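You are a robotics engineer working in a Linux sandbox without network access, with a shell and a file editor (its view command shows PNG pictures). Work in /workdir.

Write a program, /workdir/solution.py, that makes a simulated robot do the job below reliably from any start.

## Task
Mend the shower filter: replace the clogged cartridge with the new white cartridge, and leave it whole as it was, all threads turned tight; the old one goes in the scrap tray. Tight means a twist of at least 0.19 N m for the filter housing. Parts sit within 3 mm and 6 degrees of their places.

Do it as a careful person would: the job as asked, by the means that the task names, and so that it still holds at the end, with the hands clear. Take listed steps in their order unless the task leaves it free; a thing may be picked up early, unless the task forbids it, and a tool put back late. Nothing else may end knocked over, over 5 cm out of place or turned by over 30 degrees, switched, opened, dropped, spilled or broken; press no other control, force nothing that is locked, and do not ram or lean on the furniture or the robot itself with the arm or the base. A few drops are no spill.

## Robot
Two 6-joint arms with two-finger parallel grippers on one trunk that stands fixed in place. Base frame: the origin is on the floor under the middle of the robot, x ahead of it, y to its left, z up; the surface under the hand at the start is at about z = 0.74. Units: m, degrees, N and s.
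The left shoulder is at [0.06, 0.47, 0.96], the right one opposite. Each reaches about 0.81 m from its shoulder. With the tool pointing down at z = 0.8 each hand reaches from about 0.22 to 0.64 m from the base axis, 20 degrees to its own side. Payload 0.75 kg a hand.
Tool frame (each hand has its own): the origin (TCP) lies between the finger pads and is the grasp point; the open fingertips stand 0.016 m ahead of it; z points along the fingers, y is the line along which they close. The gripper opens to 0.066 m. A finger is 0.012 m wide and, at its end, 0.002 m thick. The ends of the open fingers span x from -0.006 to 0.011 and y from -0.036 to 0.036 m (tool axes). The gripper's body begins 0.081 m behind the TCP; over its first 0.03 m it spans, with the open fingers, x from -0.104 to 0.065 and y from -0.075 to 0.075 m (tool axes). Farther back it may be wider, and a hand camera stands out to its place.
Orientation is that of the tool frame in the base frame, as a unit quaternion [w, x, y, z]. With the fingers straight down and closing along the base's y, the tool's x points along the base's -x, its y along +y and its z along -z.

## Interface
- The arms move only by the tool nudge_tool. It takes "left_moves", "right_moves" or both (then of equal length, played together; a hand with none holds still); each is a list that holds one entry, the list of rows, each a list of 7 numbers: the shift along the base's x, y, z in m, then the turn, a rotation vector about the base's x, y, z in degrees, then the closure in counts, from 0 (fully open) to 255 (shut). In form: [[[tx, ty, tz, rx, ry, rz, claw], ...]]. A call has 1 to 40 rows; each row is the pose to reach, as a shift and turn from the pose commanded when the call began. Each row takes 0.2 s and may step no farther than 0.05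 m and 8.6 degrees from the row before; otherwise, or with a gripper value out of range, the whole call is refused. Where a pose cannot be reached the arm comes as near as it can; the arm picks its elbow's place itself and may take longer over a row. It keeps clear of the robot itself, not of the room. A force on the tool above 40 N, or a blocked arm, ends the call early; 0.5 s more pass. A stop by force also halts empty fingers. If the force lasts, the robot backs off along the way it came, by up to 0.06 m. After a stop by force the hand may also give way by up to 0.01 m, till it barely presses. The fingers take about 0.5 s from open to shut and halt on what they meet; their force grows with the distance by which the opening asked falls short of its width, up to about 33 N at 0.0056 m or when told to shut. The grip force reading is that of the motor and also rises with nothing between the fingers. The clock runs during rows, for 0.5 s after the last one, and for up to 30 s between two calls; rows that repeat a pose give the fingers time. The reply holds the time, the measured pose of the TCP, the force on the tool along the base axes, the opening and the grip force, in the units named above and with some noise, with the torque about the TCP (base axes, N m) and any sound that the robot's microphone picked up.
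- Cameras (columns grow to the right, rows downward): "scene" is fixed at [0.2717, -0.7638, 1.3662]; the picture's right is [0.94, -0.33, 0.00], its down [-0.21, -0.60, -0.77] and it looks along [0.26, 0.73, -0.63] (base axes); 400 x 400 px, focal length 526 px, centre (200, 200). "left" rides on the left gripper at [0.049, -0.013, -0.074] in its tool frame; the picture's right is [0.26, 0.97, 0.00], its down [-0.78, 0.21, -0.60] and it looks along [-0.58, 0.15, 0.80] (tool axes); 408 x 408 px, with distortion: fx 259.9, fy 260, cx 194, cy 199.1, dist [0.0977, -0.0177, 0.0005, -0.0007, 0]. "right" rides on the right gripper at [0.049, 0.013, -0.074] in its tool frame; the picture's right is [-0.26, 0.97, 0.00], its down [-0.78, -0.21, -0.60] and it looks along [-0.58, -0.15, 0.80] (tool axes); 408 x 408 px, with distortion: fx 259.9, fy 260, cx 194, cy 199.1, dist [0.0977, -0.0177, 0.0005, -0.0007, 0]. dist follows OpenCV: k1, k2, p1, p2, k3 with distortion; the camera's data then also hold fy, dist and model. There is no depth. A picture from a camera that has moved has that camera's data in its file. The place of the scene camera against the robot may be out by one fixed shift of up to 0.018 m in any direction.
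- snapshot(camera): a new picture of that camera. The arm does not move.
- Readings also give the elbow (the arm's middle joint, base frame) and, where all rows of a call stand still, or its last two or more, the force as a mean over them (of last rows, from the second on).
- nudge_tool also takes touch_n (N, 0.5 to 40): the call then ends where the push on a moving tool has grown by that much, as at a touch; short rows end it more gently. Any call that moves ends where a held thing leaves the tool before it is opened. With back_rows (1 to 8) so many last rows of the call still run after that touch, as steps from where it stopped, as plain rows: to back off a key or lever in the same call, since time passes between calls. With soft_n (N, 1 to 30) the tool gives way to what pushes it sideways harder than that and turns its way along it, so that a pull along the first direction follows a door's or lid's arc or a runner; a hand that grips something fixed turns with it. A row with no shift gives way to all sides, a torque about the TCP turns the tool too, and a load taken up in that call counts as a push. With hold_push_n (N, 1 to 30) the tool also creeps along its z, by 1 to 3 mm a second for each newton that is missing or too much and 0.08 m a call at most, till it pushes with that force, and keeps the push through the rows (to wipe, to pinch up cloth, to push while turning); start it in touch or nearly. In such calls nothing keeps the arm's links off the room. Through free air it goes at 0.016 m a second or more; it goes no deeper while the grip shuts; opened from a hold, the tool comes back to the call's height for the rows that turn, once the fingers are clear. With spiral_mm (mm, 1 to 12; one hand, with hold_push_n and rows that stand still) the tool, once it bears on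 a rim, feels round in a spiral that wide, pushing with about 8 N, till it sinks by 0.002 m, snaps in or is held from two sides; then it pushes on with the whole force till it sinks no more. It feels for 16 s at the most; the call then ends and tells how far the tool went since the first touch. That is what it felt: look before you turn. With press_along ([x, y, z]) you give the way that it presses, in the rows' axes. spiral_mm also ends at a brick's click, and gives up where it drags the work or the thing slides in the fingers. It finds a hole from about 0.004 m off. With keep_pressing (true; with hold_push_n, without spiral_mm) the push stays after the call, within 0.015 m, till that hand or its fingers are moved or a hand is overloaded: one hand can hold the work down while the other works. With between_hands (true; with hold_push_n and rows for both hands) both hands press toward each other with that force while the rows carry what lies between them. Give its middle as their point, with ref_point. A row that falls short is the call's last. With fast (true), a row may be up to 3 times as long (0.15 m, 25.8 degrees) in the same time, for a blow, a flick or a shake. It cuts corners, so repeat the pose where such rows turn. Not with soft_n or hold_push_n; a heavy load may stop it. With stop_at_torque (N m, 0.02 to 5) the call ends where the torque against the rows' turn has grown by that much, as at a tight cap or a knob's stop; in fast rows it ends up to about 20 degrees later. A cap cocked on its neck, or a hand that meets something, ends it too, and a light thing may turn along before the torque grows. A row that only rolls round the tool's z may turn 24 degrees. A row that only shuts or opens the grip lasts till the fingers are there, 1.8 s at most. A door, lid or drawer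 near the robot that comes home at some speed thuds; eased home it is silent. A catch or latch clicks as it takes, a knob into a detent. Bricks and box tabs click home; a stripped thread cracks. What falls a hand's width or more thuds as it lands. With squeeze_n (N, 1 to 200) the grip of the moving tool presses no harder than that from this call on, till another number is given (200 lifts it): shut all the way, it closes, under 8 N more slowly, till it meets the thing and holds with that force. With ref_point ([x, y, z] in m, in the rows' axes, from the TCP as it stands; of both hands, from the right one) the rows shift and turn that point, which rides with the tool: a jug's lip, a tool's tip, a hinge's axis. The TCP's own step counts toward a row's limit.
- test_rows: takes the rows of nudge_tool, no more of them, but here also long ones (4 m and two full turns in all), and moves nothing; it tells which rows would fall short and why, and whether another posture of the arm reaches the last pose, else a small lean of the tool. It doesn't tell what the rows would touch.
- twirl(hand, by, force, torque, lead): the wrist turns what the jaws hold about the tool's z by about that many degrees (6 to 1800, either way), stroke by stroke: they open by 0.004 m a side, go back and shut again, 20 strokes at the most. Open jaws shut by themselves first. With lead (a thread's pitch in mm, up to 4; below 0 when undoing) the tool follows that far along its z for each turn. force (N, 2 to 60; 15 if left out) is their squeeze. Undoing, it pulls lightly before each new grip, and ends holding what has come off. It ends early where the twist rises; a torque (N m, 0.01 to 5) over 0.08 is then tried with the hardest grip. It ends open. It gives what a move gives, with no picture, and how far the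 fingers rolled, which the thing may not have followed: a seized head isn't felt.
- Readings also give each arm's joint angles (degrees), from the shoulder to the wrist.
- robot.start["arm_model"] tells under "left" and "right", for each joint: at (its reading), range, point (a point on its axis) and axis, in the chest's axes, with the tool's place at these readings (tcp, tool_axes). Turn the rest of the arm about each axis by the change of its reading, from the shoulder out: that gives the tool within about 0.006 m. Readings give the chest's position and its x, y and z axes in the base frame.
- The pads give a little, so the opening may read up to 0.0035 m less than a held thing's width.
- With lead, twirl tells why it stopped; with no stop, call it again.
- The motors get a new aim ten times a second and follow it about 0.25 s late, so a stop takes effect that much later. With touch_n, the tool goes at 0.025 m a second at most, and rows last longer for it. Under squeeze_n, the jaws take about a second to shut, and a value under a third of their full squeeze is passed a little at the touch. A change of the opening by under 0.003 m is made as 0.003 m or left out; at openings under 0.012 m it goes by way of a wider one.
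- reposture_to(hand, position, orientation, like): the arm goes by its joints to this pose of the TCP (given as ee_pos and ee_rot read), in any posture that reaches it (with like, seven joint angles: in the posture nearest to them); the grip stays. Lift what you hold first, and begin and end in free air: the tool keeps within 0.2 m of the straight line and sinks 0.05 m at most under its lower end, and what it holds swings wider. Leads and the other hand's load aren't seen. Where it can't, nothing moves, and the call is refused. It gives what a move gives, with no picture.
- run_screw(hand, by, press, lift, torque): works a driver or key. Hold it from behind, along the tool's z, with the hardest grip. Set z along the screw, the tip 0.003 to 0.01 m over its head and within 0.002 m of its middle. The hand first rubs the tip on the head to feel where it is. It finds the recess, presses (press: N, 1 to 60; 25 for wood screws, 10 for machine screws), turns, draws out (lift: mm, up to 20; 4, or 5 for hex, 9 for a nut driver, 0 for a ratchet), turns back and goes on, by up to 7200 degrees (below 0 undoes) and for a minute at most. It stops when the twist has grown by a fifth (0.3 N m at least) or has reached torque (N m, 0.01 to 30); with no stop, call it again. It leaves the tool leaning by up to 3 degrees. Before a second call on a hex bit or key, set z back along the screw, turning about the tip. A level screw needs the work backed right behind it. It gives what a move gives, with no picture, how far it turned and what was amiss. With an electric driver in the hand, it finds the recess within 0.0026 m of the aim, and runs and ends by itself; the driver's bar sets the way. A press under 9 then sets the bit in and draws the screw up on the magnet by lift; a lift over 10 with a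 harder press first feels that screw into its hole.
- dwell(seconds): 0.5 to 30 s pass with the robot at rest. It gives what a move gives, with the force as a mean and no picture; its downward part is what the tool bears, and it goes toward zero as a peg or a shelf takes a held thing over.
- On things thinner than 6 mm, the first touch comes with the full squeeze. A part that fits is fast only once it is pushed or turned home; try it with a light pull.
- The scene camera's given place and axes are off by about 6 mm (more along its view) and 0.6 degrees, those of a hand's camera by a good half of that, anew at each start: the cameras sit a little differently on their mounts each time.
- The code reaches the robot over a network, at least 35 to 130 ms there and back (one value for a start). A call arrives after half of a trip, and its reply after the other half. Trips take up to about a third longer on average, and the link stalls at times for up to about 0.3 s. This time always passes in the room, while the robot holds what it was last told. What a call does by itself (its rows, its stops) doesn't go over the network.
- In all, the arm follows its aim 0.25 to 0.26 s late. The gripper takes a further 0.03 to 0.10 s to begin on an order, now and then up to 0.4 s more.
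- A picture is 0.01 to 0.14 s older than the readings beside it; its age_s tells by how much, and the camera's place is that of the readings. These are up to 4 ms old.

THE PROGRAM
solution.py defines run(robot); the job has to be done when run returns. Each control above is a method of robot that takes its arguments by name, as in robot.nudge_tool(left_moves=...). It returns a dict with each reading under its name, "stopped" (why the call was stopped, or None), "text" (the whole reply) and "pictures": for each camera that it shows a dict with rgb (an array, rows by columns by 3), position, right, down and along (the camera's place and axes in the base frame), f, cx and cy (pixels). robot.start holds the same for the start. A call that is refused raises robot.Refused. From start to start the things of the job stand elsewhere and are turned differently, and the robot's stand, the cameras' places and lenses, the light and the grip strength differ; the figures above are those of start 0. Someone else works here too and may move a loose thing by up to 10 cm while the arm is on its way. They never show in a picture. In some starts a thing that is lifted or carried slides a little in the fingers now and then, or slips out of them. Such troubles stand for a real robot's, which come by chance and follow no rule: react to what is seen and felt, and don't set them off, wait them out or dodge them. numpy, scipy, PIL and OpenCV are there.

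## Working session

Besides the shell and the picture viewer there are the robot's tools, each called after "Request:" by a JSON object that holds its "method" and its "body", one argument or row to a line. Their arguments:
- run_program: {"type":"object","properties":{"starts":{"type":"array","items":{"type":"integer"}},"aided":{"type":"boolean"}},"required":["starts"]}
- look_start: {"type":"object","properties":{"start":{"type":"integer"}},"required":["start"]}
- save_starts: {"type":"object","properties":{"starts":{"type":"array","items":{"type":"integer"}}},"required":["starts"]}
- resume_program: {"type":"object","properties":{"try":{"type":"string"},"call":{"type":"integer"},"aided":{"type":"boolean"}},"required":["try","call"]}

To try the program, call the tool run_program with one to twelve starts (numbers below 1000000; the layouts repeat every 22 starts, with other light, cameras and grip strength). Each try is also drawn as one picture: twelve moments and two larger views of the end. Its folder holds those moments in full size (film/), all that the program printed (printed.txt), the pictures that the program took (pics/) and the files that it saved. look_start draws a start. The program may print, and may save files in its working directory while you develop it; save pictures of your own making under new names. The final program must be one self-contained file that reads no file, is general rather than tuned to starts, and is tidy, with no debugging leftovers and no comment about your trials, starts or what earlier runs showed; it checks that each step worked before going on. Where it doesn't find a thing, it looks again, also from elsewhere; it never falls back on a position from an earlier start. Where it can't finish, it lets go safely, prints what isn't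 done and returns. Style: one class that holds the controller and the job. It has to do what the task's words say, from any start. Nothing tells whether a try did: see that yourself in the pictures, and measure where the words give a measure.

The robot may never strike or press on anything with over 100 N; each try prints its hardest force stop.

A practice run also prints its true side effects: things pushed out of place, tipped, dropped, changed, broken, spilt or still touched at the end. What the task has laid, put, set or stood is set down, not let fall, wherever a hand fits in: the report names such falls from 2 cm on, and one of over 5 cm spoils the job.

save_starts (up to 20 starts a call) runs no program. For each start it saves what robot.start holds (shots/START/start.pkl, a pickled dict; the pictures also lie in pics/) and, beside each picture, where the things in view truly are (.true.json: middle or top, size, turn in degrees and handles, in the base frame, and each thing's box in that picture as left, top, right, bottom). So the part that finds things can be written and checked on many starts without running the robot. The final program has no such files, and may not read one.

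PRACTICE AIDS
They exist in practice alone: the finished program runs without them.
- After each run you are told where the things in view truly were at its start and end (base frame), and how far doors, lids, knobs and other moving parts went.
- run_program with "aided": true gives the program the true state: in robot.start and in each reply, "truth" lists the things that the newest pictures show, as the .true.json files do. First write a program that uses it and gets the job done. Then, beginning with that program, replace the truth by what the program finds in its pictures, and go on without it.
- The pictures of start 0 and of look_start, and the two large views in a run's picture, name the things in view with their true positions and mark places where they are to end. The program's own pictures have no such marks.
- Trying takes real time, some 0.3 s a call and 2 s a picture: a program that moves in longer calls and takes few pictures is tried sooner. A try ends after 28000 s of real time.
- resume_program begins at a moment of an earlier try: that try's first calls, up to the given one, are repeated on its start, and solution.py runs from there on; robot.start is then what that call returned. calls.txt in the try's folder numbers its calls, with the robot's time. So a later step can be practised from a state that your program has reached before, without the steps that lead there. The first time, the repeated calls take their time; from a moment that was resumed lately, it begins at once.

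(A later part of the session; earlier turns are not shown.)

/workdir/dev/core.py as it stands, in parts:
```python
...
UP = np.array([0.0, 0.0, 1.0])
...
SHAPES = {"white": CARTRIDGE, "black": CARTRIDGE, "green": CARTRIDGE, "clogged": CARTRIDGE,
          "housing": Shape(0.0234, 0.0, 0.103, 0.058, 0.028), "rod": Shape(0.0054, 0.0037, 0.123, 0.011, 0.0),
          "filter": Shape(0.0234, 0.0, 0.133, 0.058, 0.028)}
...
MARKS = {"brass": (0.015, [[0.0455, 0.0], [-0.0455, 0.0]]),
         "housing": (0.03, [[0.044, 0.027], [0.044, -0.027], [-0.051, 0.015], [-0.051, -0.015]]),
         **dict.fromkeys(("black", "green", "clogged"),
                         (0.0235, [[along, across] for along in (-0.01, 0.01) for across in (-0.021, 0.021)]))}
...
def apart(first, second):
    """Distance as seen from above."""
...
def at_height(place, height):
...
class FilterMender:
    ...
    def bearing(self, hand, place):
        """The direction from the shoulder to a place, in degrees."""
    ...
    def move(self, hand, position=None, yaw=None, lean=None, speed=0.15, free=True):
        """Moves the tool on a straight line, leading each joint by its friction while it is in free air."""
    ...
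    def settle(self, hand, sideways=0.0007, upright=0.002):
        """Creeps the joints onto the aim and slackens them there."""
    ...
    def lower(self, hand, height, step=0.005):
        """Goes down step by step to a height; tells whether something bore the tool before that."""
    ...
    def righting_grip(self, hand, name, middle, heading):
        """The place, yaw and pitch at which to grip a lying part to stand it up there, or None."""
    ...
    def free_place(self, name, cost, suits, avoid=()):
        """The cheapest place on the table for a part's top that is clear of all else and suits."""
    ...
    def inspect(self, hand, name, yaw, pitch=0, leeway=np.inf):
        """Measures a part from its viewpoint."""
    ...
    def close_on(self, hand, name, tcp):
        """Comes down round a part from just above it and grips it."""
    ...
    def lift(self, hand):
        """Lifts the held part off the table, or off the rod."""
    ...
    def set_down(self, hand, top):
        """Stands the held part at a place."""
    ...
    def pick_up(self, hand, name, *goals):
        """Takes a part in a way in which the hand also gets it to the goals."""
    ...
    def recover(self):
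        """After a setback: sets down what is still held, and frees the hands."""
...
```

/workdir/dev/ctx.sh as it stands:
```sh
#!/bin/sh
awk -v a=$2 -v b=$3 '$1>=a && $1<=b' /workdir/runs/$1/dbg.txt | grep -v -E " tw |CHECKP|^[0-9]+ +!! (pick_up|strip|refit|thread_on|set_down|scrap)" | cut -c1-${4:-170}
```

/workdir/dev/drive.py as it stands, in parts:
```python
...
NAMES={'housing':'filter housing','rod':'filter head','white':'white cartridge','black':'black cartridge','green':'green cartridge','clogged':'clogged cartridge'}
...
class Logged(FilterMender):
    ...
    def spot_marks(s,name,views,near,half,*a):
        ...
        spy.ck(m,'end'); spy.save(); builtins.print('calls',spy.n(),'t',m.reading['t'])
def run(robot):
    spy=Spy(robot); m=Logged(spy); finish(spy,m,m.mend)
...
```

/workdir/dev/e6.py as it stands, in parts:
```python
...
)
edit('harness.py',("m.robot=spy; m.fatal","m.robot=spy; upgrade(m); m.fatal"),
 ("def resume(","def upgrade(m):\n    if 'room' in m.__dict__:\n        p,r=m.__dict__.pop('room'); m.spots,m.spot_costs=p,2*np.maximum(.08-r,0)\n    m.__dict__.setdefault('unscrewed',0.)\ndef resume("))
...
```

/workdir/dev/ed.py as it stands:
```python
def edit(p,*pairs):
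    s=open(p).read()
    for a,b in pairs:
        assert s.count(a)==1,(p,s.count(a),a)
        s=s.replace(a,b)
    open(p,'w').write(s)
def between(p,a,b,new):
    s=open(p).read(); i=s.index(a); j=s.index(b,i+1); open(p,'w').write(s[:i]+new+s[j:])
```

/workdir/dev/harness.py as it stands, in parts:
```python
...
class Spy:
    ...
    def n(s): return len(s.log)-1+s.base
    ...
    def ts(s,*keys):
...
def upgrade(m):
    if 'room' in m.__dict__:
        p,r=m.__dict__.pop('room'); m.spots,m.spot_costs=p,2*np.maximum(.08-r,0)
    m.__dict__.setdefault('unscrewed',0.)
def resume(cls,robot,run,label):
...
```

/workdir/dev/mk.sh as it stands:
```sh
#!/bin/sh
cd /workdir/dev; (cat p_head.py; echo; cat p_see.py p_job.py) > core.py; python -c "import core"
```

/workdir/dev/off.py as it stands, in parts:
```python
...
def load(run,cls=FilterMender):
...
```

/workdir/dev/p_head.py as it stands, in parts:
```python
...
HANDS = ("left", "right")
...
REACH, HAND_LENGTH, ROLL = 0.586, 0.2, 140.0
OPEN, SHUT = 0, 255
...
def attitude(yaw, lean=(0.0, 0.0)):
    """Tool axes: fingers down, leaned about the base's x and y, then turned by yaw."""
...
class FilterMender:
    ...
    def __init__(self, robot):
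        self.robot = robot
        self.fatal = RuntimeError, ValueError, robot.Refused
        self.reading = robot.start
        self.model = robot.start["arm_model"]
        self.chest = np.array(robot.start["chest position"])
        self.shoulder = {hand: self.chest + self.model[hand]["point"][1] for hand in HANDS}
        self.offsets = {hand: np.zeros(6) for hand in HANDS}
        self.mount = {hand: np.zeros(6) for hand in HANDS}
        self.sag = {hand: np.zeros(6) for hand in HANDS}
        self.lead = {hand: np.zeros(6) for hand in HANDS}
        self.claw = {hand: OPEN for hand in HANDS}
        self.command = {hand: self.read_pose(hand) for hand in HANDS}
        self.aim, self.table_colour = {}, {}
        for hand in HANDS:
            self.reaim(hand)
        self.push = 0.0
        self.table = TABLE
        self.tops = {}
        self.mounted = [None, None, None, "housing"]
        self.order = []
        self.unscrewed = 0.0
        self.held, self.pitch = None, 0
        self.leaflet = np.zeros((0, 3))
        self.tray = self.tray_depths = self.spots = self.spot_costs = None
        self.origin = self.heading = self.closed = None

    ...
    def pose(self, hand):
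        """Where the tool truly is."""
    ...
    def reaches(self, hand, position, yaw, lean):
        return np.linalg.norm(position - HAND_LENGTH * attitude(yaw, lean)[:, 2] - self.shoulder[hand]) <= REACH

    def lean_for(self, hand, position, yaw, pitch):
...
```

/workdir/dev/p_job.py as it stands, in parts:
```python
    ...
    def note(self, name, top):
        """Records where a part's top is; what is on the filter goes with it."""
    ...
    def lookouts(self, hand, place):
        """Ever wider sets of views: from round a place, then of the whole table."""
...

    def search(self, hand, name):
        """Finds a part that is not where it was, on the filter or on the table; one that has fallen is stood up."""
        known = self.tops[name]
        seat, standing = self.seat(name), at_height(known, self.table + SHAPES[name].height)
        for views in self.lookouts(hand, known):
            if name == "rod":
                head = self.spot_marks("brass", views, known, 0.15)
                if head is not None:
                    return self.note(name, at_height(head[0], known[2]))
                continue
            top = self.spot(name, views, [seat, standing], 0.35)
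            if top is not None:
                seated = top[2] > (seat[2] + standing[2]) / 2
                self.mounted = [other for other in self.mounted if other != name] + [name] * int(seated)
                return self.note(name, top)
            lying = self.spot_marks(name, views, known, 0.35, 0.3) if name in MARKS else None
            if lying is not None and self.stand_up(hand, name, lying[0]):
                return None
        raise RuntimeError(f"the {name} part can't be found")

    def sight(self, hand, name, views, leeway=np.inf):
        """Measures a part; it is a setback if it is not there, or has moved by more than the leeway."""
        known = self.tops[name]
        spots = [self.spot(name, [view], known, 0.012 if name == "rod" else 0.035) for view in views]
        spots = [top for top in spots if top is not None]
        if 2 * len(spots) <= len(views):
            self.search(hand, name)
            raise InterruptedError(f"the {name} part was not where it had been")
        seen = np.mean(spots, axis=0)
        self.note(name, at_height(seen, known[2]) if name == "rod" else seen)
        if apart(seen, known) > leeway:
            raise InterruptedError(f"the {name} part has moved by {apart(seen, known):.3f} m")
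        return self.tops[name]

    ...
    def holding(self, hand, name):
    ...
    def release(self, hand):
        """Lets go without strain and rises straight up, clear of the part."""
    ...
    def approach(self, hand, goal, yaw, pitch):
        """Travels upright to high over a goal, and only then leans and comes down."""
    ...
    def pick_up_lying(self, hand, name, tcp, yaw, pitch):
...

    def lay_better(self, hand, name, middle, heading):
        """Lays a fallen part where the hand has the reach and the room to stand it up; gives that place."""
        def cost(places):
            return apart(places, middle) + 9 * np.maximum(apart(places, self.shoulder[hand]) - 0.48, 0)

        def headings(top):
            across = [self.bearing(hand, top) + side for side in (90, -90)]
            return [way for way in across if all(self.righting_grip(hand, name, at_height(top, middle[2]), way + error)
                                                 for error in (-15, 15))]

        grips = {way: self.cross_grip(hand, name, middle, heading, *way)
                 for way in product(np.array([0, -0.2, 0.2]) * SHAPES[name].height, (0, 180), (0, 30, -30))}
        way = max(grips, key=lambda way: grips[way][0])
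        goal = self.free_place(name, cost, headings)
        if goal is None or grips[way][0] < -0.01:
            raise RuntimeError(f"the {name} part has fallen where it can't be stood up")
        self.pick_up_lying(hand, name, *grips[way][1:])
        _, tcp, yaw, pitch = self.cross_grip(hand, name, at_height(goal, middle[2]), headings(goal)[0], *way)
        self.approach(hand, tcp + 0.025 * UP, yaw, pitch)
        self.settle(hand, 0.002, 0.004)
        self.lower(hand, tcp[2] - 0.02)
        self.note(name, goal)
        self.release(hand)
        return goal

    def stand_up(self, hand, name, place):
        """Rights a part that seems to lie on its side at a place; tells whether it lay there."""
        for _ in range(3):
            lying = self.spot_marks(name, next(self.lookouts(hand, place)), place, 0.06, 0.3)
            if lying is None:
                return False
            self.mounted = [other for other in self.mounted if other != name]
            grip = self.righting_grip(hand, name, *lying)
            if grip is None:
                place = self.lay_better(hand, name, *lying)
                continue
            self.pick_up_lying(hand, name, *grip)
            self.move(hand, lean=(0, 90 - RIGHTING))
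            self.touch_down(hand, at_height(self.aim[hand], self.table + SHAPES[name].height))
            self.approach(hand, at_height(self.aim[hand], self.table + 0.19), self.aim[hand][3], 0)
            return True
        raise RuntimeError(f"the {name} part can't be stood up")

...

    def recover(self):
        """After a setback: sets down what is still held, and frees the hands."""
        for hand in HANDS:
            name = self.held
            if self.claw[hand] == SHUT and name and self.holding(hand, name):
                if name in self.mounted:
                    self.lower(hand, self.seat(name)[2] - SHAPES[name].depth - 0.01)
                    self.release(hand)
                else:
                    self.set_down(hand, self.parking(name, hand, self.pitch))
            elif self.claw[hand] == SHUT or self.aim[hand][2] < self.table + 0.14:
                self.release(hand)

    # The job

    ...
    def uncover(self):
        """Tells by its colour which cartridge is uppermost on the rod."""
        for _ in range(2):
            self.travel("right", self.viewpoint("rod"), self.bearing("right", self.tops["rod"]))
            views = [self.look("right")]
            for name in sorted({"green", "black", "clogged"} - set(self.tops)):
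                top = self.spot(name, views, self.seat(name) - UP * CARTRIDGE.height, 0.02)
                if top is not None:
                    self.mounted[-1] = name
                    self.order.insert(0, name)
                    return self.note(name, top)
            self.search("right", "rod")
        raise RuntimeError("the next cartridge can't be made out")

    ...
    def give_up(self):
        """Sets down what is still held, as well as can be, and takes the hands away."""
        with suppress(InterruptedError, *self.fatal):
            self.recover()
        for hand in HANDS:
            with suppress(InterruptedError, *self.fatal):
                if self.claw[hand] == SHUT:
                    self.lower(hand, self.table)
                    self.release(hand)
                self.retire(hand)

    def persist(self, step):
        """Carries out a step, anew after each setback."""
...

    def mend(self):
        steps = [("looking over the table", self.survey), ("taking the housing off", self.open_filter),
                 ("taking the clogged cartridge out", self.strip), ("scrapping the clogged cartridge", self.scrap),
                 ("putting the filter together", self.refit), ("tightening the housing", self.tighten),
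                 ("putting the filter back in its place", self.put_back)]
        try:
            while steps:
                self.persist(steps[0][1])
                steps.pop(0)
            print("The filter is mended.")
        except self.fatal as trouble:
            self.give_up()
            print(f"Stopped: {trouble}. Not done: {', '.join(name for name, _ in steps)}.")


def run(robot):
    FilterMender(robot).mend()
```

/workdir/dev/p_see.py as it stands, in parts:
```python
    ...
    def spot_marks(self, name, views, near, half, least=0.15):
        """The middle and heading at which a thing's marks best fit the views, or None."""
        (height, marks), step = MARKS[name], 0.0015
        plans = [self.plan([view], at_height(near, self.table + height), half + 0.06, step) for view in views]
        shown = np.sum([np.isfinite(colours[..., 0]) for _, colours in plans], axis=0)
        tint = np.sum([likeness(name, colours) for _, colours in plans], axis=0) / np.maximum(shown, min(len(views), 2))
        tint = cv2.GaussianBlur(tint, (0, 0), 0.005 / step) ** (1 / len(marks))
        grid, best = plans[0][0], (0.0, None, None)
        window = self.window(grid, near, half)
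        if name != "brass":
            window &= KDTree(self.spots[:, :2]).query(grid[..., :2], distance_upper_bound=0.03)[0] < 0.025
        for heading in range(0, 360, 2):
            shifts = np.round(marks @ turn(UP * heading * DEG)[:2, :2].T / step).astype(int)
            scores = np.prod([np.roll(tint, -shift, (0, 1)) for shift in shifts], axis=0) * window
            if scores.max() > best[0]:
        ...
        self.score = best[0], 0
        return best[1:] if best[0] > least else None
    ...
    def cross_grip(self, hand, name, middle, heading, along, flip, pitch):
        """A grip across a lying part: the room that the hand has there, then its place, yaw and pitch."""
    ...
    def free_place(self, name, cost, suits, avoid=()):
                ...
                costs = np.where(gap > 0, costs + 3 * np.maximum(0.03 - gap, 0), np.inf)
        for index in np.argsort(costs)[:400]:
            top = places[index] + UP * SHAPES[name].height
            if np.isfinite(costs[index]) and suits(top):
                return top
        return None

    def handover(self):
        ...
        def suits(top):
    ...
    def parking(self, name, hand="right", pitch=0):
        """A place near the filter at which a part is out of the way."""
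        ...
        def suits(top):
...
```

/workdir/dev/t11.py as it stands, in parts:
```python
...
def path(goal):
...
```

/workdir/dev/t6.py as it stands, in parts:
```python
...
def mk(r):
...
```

Request:
{"method": "resume_program", "body": {
  "try": "022_start40",
  "call": 331,
  "aided": true
}}

```text
start 40: the program ran to its end; ended at 482 s after 20 calls; force stops 0; side effects: none; picture: runs/025_start40/film.png
truly, at the start (base frame, m): filter head middle [0.455, -0.123, 0.801], turned -133.0 degrees; white cartridge middle [0.454, -0.281, 0.752], turned -114.0 degrees; black cartridge middle [0.455, -0.124, 0.819], turned -133.0 degrees; green cartridge middle [0.455, -0.124, 0.844], turned -133.0 degrees; filter housing middle [0.455, -0.123, 0.821], turned -133.0 degrees; clogged cartridge middle [0.455, -0.124, 0.794], turned -133.0 degrees; scrap top [0.513, 0.172, 0.744], turned -104.0 degrees; scrap tray middle [0.513, 0.172, 0.751], turned -104.0 degrees
truly, at the end (base frame, m): filter head middle [0.454, -0.124, 0.801], turned -131.0 degrees; white cartridge middle [0.454, -0.281, 0.752], turned -114.0 degrees; black cartridge middle [0.331, -0.068, 0.752], turned 14.0 degrees; green cartridge middle [0.534, -0.234, 0.752], turned -137.0 degrees; filter housing middle [0.343, -0.197, 0.791], turned 24.0 degrees; clogged cartridge middle [0.442, 0.005, 0.752], turned -91.0 degrees; scrap top [0.513, 0.172, 0.744], turned -104.0 degrees; leaflet middle [0.753, -0.092, 0.873], turned -78.0 degrees; scrap tray middle [0.513, 0.172, 0.751], turned -104.0 degrees
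336 no room for green
341 no room for black
346 no room for clogged
351 no room for white
351 done
calls 351 t 481.8
```

```bash
cd /workdir/dev; ./ctx.sh 025_start40 331 1720 170 | grep -E "PRINT|marks|stand_up|lay_better|pick_up_l|spot|!!"
```

```text
336   spot green 1 [ 530.  -240.2  765. ] [1.25 1.  ] err [-4.  -6.2 -0. ]
336 PRINT no room for green
341   spot black 1 [328.3 -71.7 766.1] [1.09 0.86] err [-2.7 -3.7  1.1]
341 PRINT no room for black
346   spot clogged 1 [439.3  -0.4 765.9] [1.07 0.86] err [-2.7 -5.4  0.9]
346 PRINT no room for clogged
351   spot white 1 [ 449.3 -285.5  765.2] [1.16 0.94] err [-4.7 -4.5  0.2]
351 PRINT no room for white
351 PRINT done
```

```bash
cd /workdir/dev; cat > t13.py <<'EOF'
from t6 import *
import re,time
def at(r,label):
    m=mk(r); n=[l.split()[0] for l in open(f'/workdir/runs/{r}/dbg.txt') if l.split()[1:]==[label]]
    if not n: return None
    m.__dict__.update(pickle.load(open(f'/workdir/runs/{r}/ck_{n[0]}.pkl','rb'))[1]); upgrade(m); return m
if __name__=='__main__':
  for d in sorted(glob.glob('/workdir/runs/022_*')):
    r=d.split('/')[-1]; m=at(r,'refit')
    if m is None: continue
    o=[]; h='right'
    for name in ('housing','green','black'):
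        mid=at_height(m.tops[name],m.table+MARKS[name][0])
        cost=lambda P: apart(P,mid)+9*np.maximum(apart(P,m.shoulder[h])-.48,0)
        for rolls,errs in (((90,-90),(-15,15)),((90,-90,70,-70,110,-110,130,-130),(-8,8))):
            t0=time.time()
            hs=lambda top:[w for w in [m.bearing(h,top)+s for s in rolls] if all(m.righting_grip(h,name,at_height(top,mid[2]),w+e) for e in errs)]
            g=m.free_place(name,cost,hs); o.append(name[0]+(' -' if g is None else f' {apart(g,mid):.2f}')+f'({time.time()-t0:.0f}s)')
    print(r,' '.join(o))
EOF
python t13.py
```

```text
022_start40 h 0.04(0s) h 0.01(0s) g 0.19(1s) g 0.12(0s) b 0.37(1s) b 0.28(1s)
022_start41 h 0.00(0s) h 0.00(0s) g 0.11(1s) g 0.05(1s) b 0.08(0s) b 0.08(1s)
022_start43 h 0.00(0s) h 0.00(0s) g 0.15(1s) g 0.12(1s) b 0.09(1s) b 0.03(1s)
022_start44 h 0.05(0s) h 0.05(0s) g 0.11(1s) g 0.08(2s) b 0.04(0s) b 0.02(0s)
022_start45 h -(1s) h -(5s) g -(1s) g -(5s) b -(1s) b -(5s)
022_start46 h 0.04(0s) h 0.00(0s) g 0.23(1s) g 0.17(0s) b 0.07(1s) b 0.06(2s)
022_start47 h 0.01(0s) h 0.01(0s) g 0.26(2s) g 0.22(1s) b 0.07(1s) b 0.06(1s)
022_start48 h 0.04(0s) h 0.04(1s) g 0.08(1s) g 0.03(0s) b 0.19(1s) b 0.19(2s)
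022_start49 h 0.06(0s) h 0.06(0s) g 0.10(1s) g 0.05(1s) b 0.11(1s) b 0.07(3s)
022_start50 h 0.04(0s) h 0.00(0s) g 0.10(1s) g 0.07(1s) b 0.03(0s) b 0.01(0s)
022_start51 h 0.04(0s) h 0.04(0s) g 0.10(1s) g 0.08(2s) b 0.06(0s) b 0.04(1s)
```

```bash
cd /workdir/dev; cat > e7.py <<'EOF'
from ed import *
edit('p_see.py',('''        for index in np.argsort(costs)[:400]:
            top = places[index] + UP * SHAPES[name].height
            if np.isfinite(costs[index]) and suits(top):
                return top
        return None
''','''        tops = places[np.argsort(costs)[:np.isfinite(costs).sum()]] + UP * SHAPES[name].height
        return next((top for top in tops if suits(top)), None)
'''))
between('p_job.py','    def lay_better(','    def stand_up(','''    def lay_better(self, hand, name, middle, heading):
        """Lays a fallen part where the hand has the reach and the room to stand it up; gives that place."""
        grips = {way: self.cross_grip(hand, name, middle, heading, *way)
                 for way in product(np.array([0, -0.2, 0.2]) * SHAPES[name].height, (0, 180), (0, 30, -30))}
        way = max(grips, key=lambda way: grips[way][0])

        def cost(places):
            return apart(places, middle) + 9 * np.maximum(apart(places, self.shoulder[hand]) - 0.48, 0)

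        def laying(top):
            place = at_height(top, middle[2])
            for across in self.bearing(hand, top) + np.array([90, -90, 70, -70, 110, -110, 130, -130]):
                room, *grip = self.cross_grip(hand, name, place, across, *way)
                if room > 0 and all(self.righting_grip(hand, name, place, across + error) for error in (-9, 9)):
                    return grip
            return None

        goal = self.free_place(name, cost, laying)
        if goal is None or grips[way][0] < -0.01:
            raise RuntimeError(f"the {name} part has fallen where it can't be stood up")
        self.pick_up_lying(hand, name, *grips[way][1:])
        tcp, yaw, pitch = laying(goal)
        self.approach(hand, tcp + 0.025 * UP, yaw, pitch)
        self.settle(hand, 0.002, 0.004)
        self.lower(hand, tcp[2] - 0.02)
        self.note(name, goal)
        self.release(hand)
        return goal

''')
EOF
python e7.py; ./mk.sh; sed -i "s/for d in sorted(glob.glob('\/workdir\/runs\/022_\*'))/for d in ['022_start45']/" t13.py; python t13.py; python - <<'EOF'
import sys; sys.path.insert(0,'/workdir/dev')
from t13 import *
m=at('022_start45','refit'); print({k:v.round(3) for k,v in m.tops.items()}); print(m.leaflet[[0,11,-12,-1]].round(3)); print(m.spots.min(0),m.spots.max(0))
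EOF
```

```text
022_start45 h -(1s) h -(6s) g -(2s) g -(7s) b -(1s) b -(7s)
{'housing': array([ 0.561, -0.472,  0.84 ]), 'white': array([ 0.646, -0.296,  0.762]), 'rod': array([ 0.536, -0.337,  0.861]), 'green': array([ 0.511, -0.208,  0.763]), 'black': array([ 0.5  , -0.591,  0.763])}
[[ 0.811  0.101  0.74 ]
 [ 0.968  0.085  1.01 ]
 [ 0.771 -0.3    0.74 ]
 [ 0.927 -0.316  1.01 ]]
[ 0.48  -0.63   0.737] [0.95  0.23  0.737]
```

```bash
cd /workdir/dev; cat > laytest.py <<'EOF'
from drive import *
def lay(m,name,side=90):
    h='right'
    def rolls(top):
        b=m.bearing(h,top); return [b+r for r in (side,-side,120,-120,65,-65) if m.righting_grip(h,name,at_height(top,m.table+MARKS['black'][0]),b+r)]
    if not rolls(m.tops[name]):
        g=m.free_place(name,lambda P:apart(P,m.tops[name]),rolls)
        if g is None: core.print('no room',name); return False
        m.pick_up(h,name,g); m.set_down(h,g)
        yaw=rolls(g)[0]
    else: yaw=rolls(m.tops[name])[0]
    top=m.inspect(h,name,m.bearing(h,m.tops[name])); tcp=top-UP*SHAPES[name].depth
    m.approach(h,tcp+.03*UP,yaw,-40); m.pitch=0; m.close_on(h,name,tcp); m.lift(h); m.move(h,lean=(0,-50)); m.settle(h,.002,.004)
    m.lower(h,m.table+.003); m.release(h); m.approach(h,at_height(m.aim[h],m.table+.19),m.aim[h][3],0); core.print('laid',m.robot.ts(NAMES[name])); return True
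def test(m,names):
    for n in names:
        try:
            if lay(m,n): m.inspect('right',n,m.bearing('right',m.tops[n]))
        except (InterruptedError,RuntimeError) as e:
            core.print(n,e,m.robot.ts(NAMES[n])); m.recover()
EOF
```

```text
(no output)
```

Request:
{"method": "resume_program", "body": {
  "try": "022_start40",
  "call": 331,
  "aided": true
}}

```text
start 40: the program ran to its end; ended at 1184 s after 536 calls; force stops 0; side effects: none; picture: runs/026_start40/film.png
truly, at the start (base frame, m): filter head middle [0.455, -0.123, 0.801], turned -133.0 degrees; white cartridge middle [0.454, -0.281, 0.752], turned -114.0 degrees; black cartridge middle [0.455, -0.124, 0.819], turned -133.0 degrees; green cartridge middle [0.455, -0.124, 0.844], turned -133.0 degrees; filter housing middle [0.455, -0.123, 0.821], turned -133.0 degrees; clogged cartridge middle [0.455, -0.124, 0.794], turned -133.0 degrees; scrap top [0.513, 0.172, 0.744], turned -104.0 degrees; scrap tray middle [0.513, 0.172, 0.751], turned -104.0 degrees
truly, at the end (base frame, m): filter head middle [0.454, -0.124, 0.801], turned -131.0 degrees; white cartridge middle [0.442, -0.405, 0.764], turned 163.0 degrees; black cartridge middle [0.358, -0.337, 0.752], turned -169.0 degrees; green cartridge middle [0.531, -0.363, 0.752], turned -64.0 degrees; filter housing middle [0.343, -0.197, 0.791], turned 24.0 degrees; clogged cartridge middle [0.536, -0.23, 0.752], turned 86.0 degrees; scrap top [0.513, 0.172, 0.744], turned -104.0 degrees; scrap tray middle [0.513, 0.172, 0.751], turned -104.0 degrees
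402 laid green cartridge [ 575 -288  764] y175 t90
504 green the green part was not where it had been green cartridge [ 531 -363  752] y-64 t180
570 laid black cartridge [ 348 -334  764] y-127 t90
622 black the black part was not where it had been black cartridge [ 358 -337  752] y-169 t0
681 clogged the right hand fell short of its aim clogged cartridge [ 626 -405  768] y-175 t89
759 laid white cartridge [ 442 -405  764] y163 t90
867 white the white part can't be found white cartridge [ 442 -405  764] y163 t90
867 done
calls 867 t 1183.9
```

```bash
cd /workdir/dev; ./ctx.sh 026_start40 331 1720 170 | grep -E "PRINT|marks|stand_up|lay_better|pick_up_l|None \[|!!"
```

```text
402 PRINT laid green cartridge [ 575 -288  764] y175 t90
405   spot green 1 None [0 0] 
417    spot green 4 None [0.37 0.3 ] 
417    marks green 4 ([ 571.3 -294.1  761.7] 258) 0.75 [ 559.8 -310.1  764.5] green cartridge [ 575 -288  764] y175 t90
417  stand_up right green [ 571.3 -294.1  761.7]
430     marks green 4 ([ 572.8 -294.1  761.7] 258) 0.75 [ 571.3 -294.1  761.7] green cartridge [ 575 -288  764] y175 t90
430   lay_better right green [ 572.8 -294.1  761.7] 258
430    pick_up_lying right green [ 572.8 -294.1  761.7] -102.000 0
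473     marks green 4 ([ 521.5 -360.   761.7] 78) 0.76 [ 520.  -360.   763.2] green cartridge [ 525 -353  764] y-4 t90
473   pick_up_lying right green [ 519.3 -370.3  761.7] 78.000 50
504 PRINT green the green part was not where it had been green cartridge [ 531 -363  752] y-64 t180
570 PRINT laid black cartridge [ 348 -334  764] y-127 t90
573   spot black 1 None [0.19 0.19] 
586    spot black 4 None [0.35 0.35] 
586    marks black 4 ([ 343.8 -340.2  761.7] 152) 0.92 [ 348.8 -351.7  765.6] black cartridge [ 348 -334  764] y-127 t90
586  stand_up right black [ 343.8 -340.2  761.7]
599     marks black 4 ([ 343.8 -340.2  761.7] 152) 0.91 [ 343.8 -340.2  761.7] black cartridge [ 348 -334  764] y-127 t90
599   pick_up_lying right black [ 353.  -345.1  761.7] 152.000 50
622 PRINT black the black part was not where it had been black cartridge [ 358 -337  752] y-169 t0
681  !! lower InterruptedError the right hand fell short of its aim
681 PRINT clogged the right hand fell short of its aim clogged cartridge [ 626 -405  768] y-175 t89
759 PRINT laid white cartridge [ 442 -405  764] y163 t90
762   spot white 1 None [0.18 0.21] 
774    spot white 4 None [0.37 0.16] 
805    spot white 10 None [0.23 0.17] 
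836    spot white 10 None [0.23 0.21] 
867    spot white 10 None [0.26 0.21] 
867  !! search RuntimeError the white part can't be found
867 PRINT white the white part can't be found white cartridge [ 442 -405  764] y163 t90
867 PRINT done
```

```bash
cd /workdir/dev; ./ctx.sh 026_start40 660 700 260; python - <<'EOF'
import pickle
log=pickle.load(open('/workdir/runs/026_start40/log.pkl','rb'))
for k in range(681-331-5,681-331+2): print(k+331,log[k][1].get('right_joint angles'),log[k][1].get('right_ee_pos'))
EOF
python nm.py 026_start40 0.8 4 760:775
```

```text
661 close_on right clogged [ 622.1 -421.8  762.1]
664  lower right 0.762 0.027
666   = False tcp [ 623.5 -420.2  759.9] err [ 1.4  1.6 -2.2] F [-11.8, -4.3, 2.4] w 0.0661 0.1 
672  = None tcp [ 620.6 -421.9  759.4] err [-0.1 -0.   0.1] F [0.1, -0.2, 0.0] w 0.0464 28.3 clogged cartridge [ 626 -415  753] y143 t0
672 lift right
673  = None tcp [ 620.9 -422.   789.5] err [ 0.3 -0.1 -1.6] F [14.4, 3.9, -4.7] w 0.0464 27.3 clogged cartridge [ 626 -415  783] y143 t0
675 lower right 0.741
681    >> nudge_tool ['right hand out of reach, approached as far as the arm can: row 2 (row 2: joint 2 at its end (1 is at the shoulder); short by 0.003 m and 0.0 degrees)']
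681  !! lower InterruptedError the right hand fell short of its aim
681 PRINT clogged the right hand fell short of its aim clogged cartridge [ 626 -405  768] y-175 t89
681 recover
681  set_down right [ 530.  -240.   763.2]
684   touch_down right [ 530.  -240.   763.2]
685    lower right 0.731
691     = True tcp [ 526.8 -240.5  758. ] err [-3.2 -0.5  1.9] F [-5.3, -1.6, 12.9] w 0.0454 24.7 clogged cartridge [ 536 -230  753] y86 t0
691    release right
697      spot clogged 1 [ 532.1 -236.5  764.6] [1.06 0.88] err [-3.9 -6.5 -0.4]
697 pick_up right white [ 430.  -420.   763.2]
697  take right white 35.277 0
676 [-10.3, 68.1, 0.0, 40.6, 49.6, 87.0, -115.1] [0.6314, -0.4198, 0.795]
677 [-10.3, 68.8, 0.0, 40.5, 49.6, 86.9, -115.2] [0.63, -0.4196, 0.788]
678 [-10.3, 69.5, 0.0, 40.0, 49.6, 86.8, -115.4] [0.6304, -0.4195, 0.7839]
679 [-10.3, 70.1, 0.0, 39.2, 49.6, 86.7, -115.5] [0.6317, -0.4199, 0.7812]
680 [-10.3, 70.2, 0.0, 40.5, 49.6, 85.2, -116.5] [0.6313, -0.4199, 0.773]
681 [-10.3, 70.2, 0.0, 40.7, 49.6, 85.3, -116.6] [0.63, -0.4199, 0.7716]
682 [-10.5, 56.0, 0.0, 40.2, 50.8, 93.4, -106.4] [0.6339, -0.4194, 0.9221]
```

View /workdir/dev/v.png

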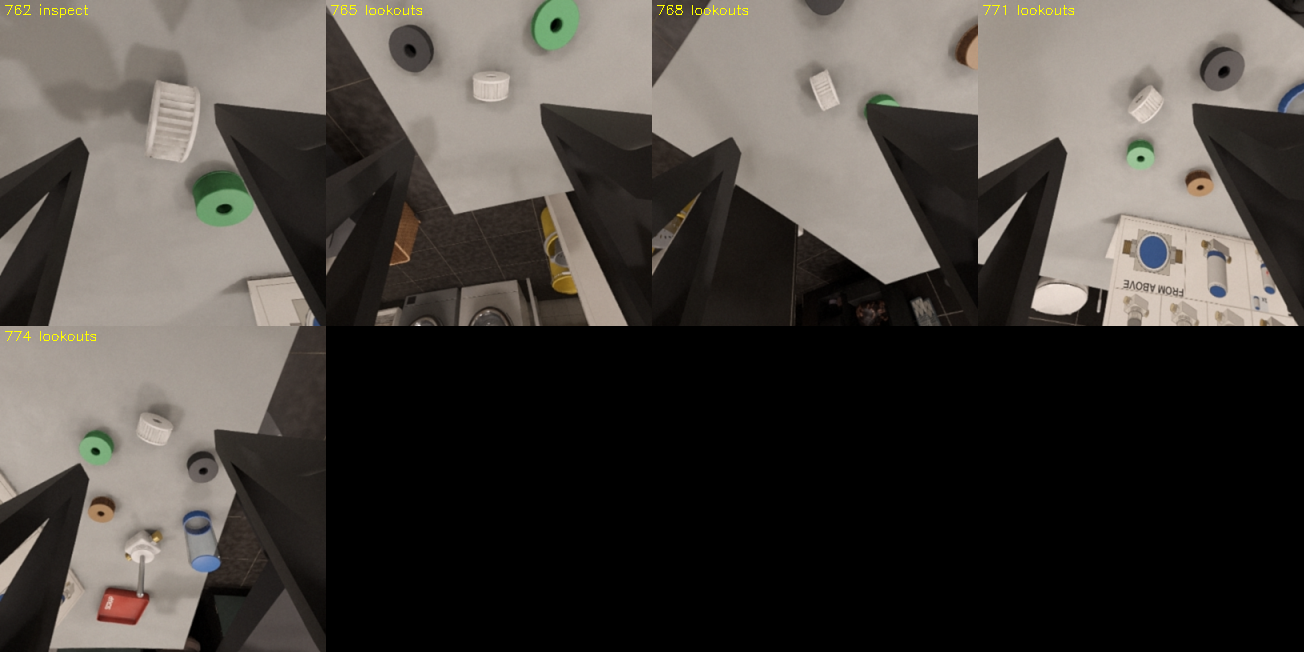

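```bash
cd /workdir/dev; cat > e8.py <<'EOF'
from ed import *
edit('p_head.py',
 ('''        return np.linalg.norm(position - HAND_LENGTH * attitude(yaw, lean)[:, 2] - self.shoulder[hand]) <= REACH
''','''        """Whether the wrist gets there; below the shoulder, that joint's stop shortens the reach."""
        wrist = position - HAND_LENGTH * attitude(yaw, lean)[:, 2] - self.shoulder[hand]
        return np.linalg.norm(wrist) <= REACH + 0.3 * min(wrist[2], 0)
'''),
 ('self.held, self.pitch = None, 0','self.held, self.pitch, self.dropped = None, 0, None'),
)
edit('p_see.py',
 ('''            window &= KDTree(self.spots[:, :2]).query(grid[..., :2], distance_upper_bound=0.03)[0] < 0.025
''','''            window &= KDTree(self.spots[:, :2]).query(grid[..., :2], distance_upper_bound=0.03)[0] < 0.025
            window &= np.all([apart(grid, top) > 0.045 for other, top in self.tops.items()
                              if other != name and name not in self.mounted], axis=0)
'''))
edit('p_job.py',
 ('''    def search(self, hand, name):''','''    def search(self, hand, name, near):'''),
 ('''        known = self.tops[name]
        seat, standing = self.seat(name), at_height(known, self.table + SHAPES[name].height)
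        for views in self.lookouts(hand, known):
            if name == "rod":
                head = self.spot_marks("brass", views, known, 0.15)
                if head is not None:
                    return self.note(name, at_height(head[0], known[2]))
''','''        seat, standing = self.seat(name), at_height(near, self.table + SHAPES[name].height)
        for views in self.lookouts(hand, near):
            if name == "rod":
                head = self.spot_marks("brass", views, near, 0.15)
                if head is not None:
                    return self.note(name, at_height(head[0], near[2]))
'''),
 ('self.spot_marks(name, views, known, 0.35, 0.3)','self.spot_marks(name, views, near, 0.35, 0.3)'),
 ('            self.search(hand, name)\n','            self.search(hand, name, known)\n'),
 ('self.search("right", "rod")','self.search("right", "rod", self.tops["rod"])'),
)
between('p_job.py','    def recover(self):','    # The job','''    def free_hands(self):
        """Sets down what is still held and opens the hands; notes what has dropped out of them."""
        for hand in HANDS:
            name = self.held if self.claw[hand] == SHUT else None
            if name and not self.holding(hand, name):
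                self.dropped = hand, name, self.pose(hand)[0]
                self.release(hand)
            elif name and name in self.mounted:
                self.lower(hand, self.seat(name)[2] - SHAPES[name].depth - 0.01)
                self.release(hand)
            elif name:
                self.set_down(hand, self.parking(name, hand, self.pitch))
            elif self.claw[hand] == SHUT or self.aim[hand][2] < self.table + 0.14:
                self.release(hand)

    def recover(self):
        """Makes good a setback."""
        self.free_hands()
        if self.dropped:
            self.search(*self.dropped)
            self.dropped = None

''')
edit('p_job.py',('''            self.recover()
        for hand in HANDS:''','''            self.free_hands()
        self.dropped = None
        for hand in HANDS:'''))
between('p_job.py','    def mend(self):','def run(','''    def mend(self):
        """The whole job. The filter is put together again even if the old cartridge can't be scrapped."""
        steps = {"looking over the table": self.survey, "taking the housing off": self.open_filter,
                 "taking the clogged cartridge out": self.strip, "scrapping the clogged cartridge": self.scrap,
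                 "putting the filter together": self.refit, "tightening the housing": self.tighten,
                 "putting the filter back in its place": self.put_back}
        for task, step in list(steps.items()):
            try:
                self.persist(step)
                del steps[task]
            except self.fatal as trouble:
                print(f"Gave up {task}: {trouble}.")
                self.give_up()
                if step != self.scrap:
                    break
        print(f"Not done: {', '.join(steps)}." if steps else "The filter is mended.")


''')
edit('harness.py',("m.__dict__.setdefault('unscrewed',0.)","m.__dict__.setdefault('unscrewed',0.); m.__dict__.setdefault('dropped',None)"))
EOF
python e8.py; ./mk.sh; python t12.py | grep -v upright | cut -c1-150; cat > ../solution.py <<'EOF'
import sys; sys.path.insert(0,'/workdir/dev')
from drive import run
EOF
```

```text
  lying (array([ 0.4191, -0.2582,  0.7674]), 284) (np.float64(0.5881484792767795), 0) true [0.406, -0.258, 0.77] err [-1.   0.5] 1.6 dict_keys(['name'
   black (array([ 0.4296, -0.2432,  0.7609]), 112) (np.float64(0.8560184700395073), 0)
   green (array([ 0.5136, -0.1412,  0.7609]), 22) (np.float64(0.9021676788369691), 0)
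   clogged (array([ 0.4686, -0.2552,  0.7609]), 62) (np.float64(0.2311144179416588), 0)
  lying (array([ 0.4191, -0.2597,  0.7674]), 286) (np.float64(0.7320120486837253), 0) true [0.406, -0.258, 0.77] err [-1. -1.] 2.7 dict_keys(['name', 
   black (array([ 0.4206, -0.2387,  0.7609]), 110) (np.float64(0.8881837097271204), 0)
   green (array([ 0.5196, -0.2027,  0.7609]), 178) (np.float64(0.45436692976682896), 0)
   clogged (array([ 0.8136, -0.4607,  0.7609]), 2) (np.float64(0.22286113986938982), 0)
  lying (array([ 0.3494, -0.3095,  0.7702]), 86) (np.float64(0.7970644396836875), 0) true [0.348, -0.314, 0.77] err [ 3.  -3.5] 1.7 dict_keys(['name',
   black (array([ 0.3389, -0.317 ,  0.7637]), 358) (np.float64(0.6774822800481491), 0)
   green (array([ 0.4664, -0.062 ,  0.7637]), 178) (np.float64(0.6022512520729262), 0)
   clogged (array([ 0.4484, -0.167 ,  0.7637]), 118) (np.float64(0.15694999537730284), 0)
  lying (array([ 0.3479, -0.305 ,  0.7702]), 84) (np.float64(0.7799150071229398), 0) true [0.348, -0.314, 0.77] err [1.5 1. ] 2.6 dict_keys(['name', '
   black (array([ 0.3464, -0.323 ,  0.7637]), 94) (np.float64(0.6143263521856188), 0)
   green (array([ 0.4799, -0.1325,  0.7637]), 32) (np.float64(0.4830537789607567), 0)
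   clogged (array([ 0.7874, -0.416 ,  0.7637]), 2) (np.float64(0.2141253596262708), 0)
```

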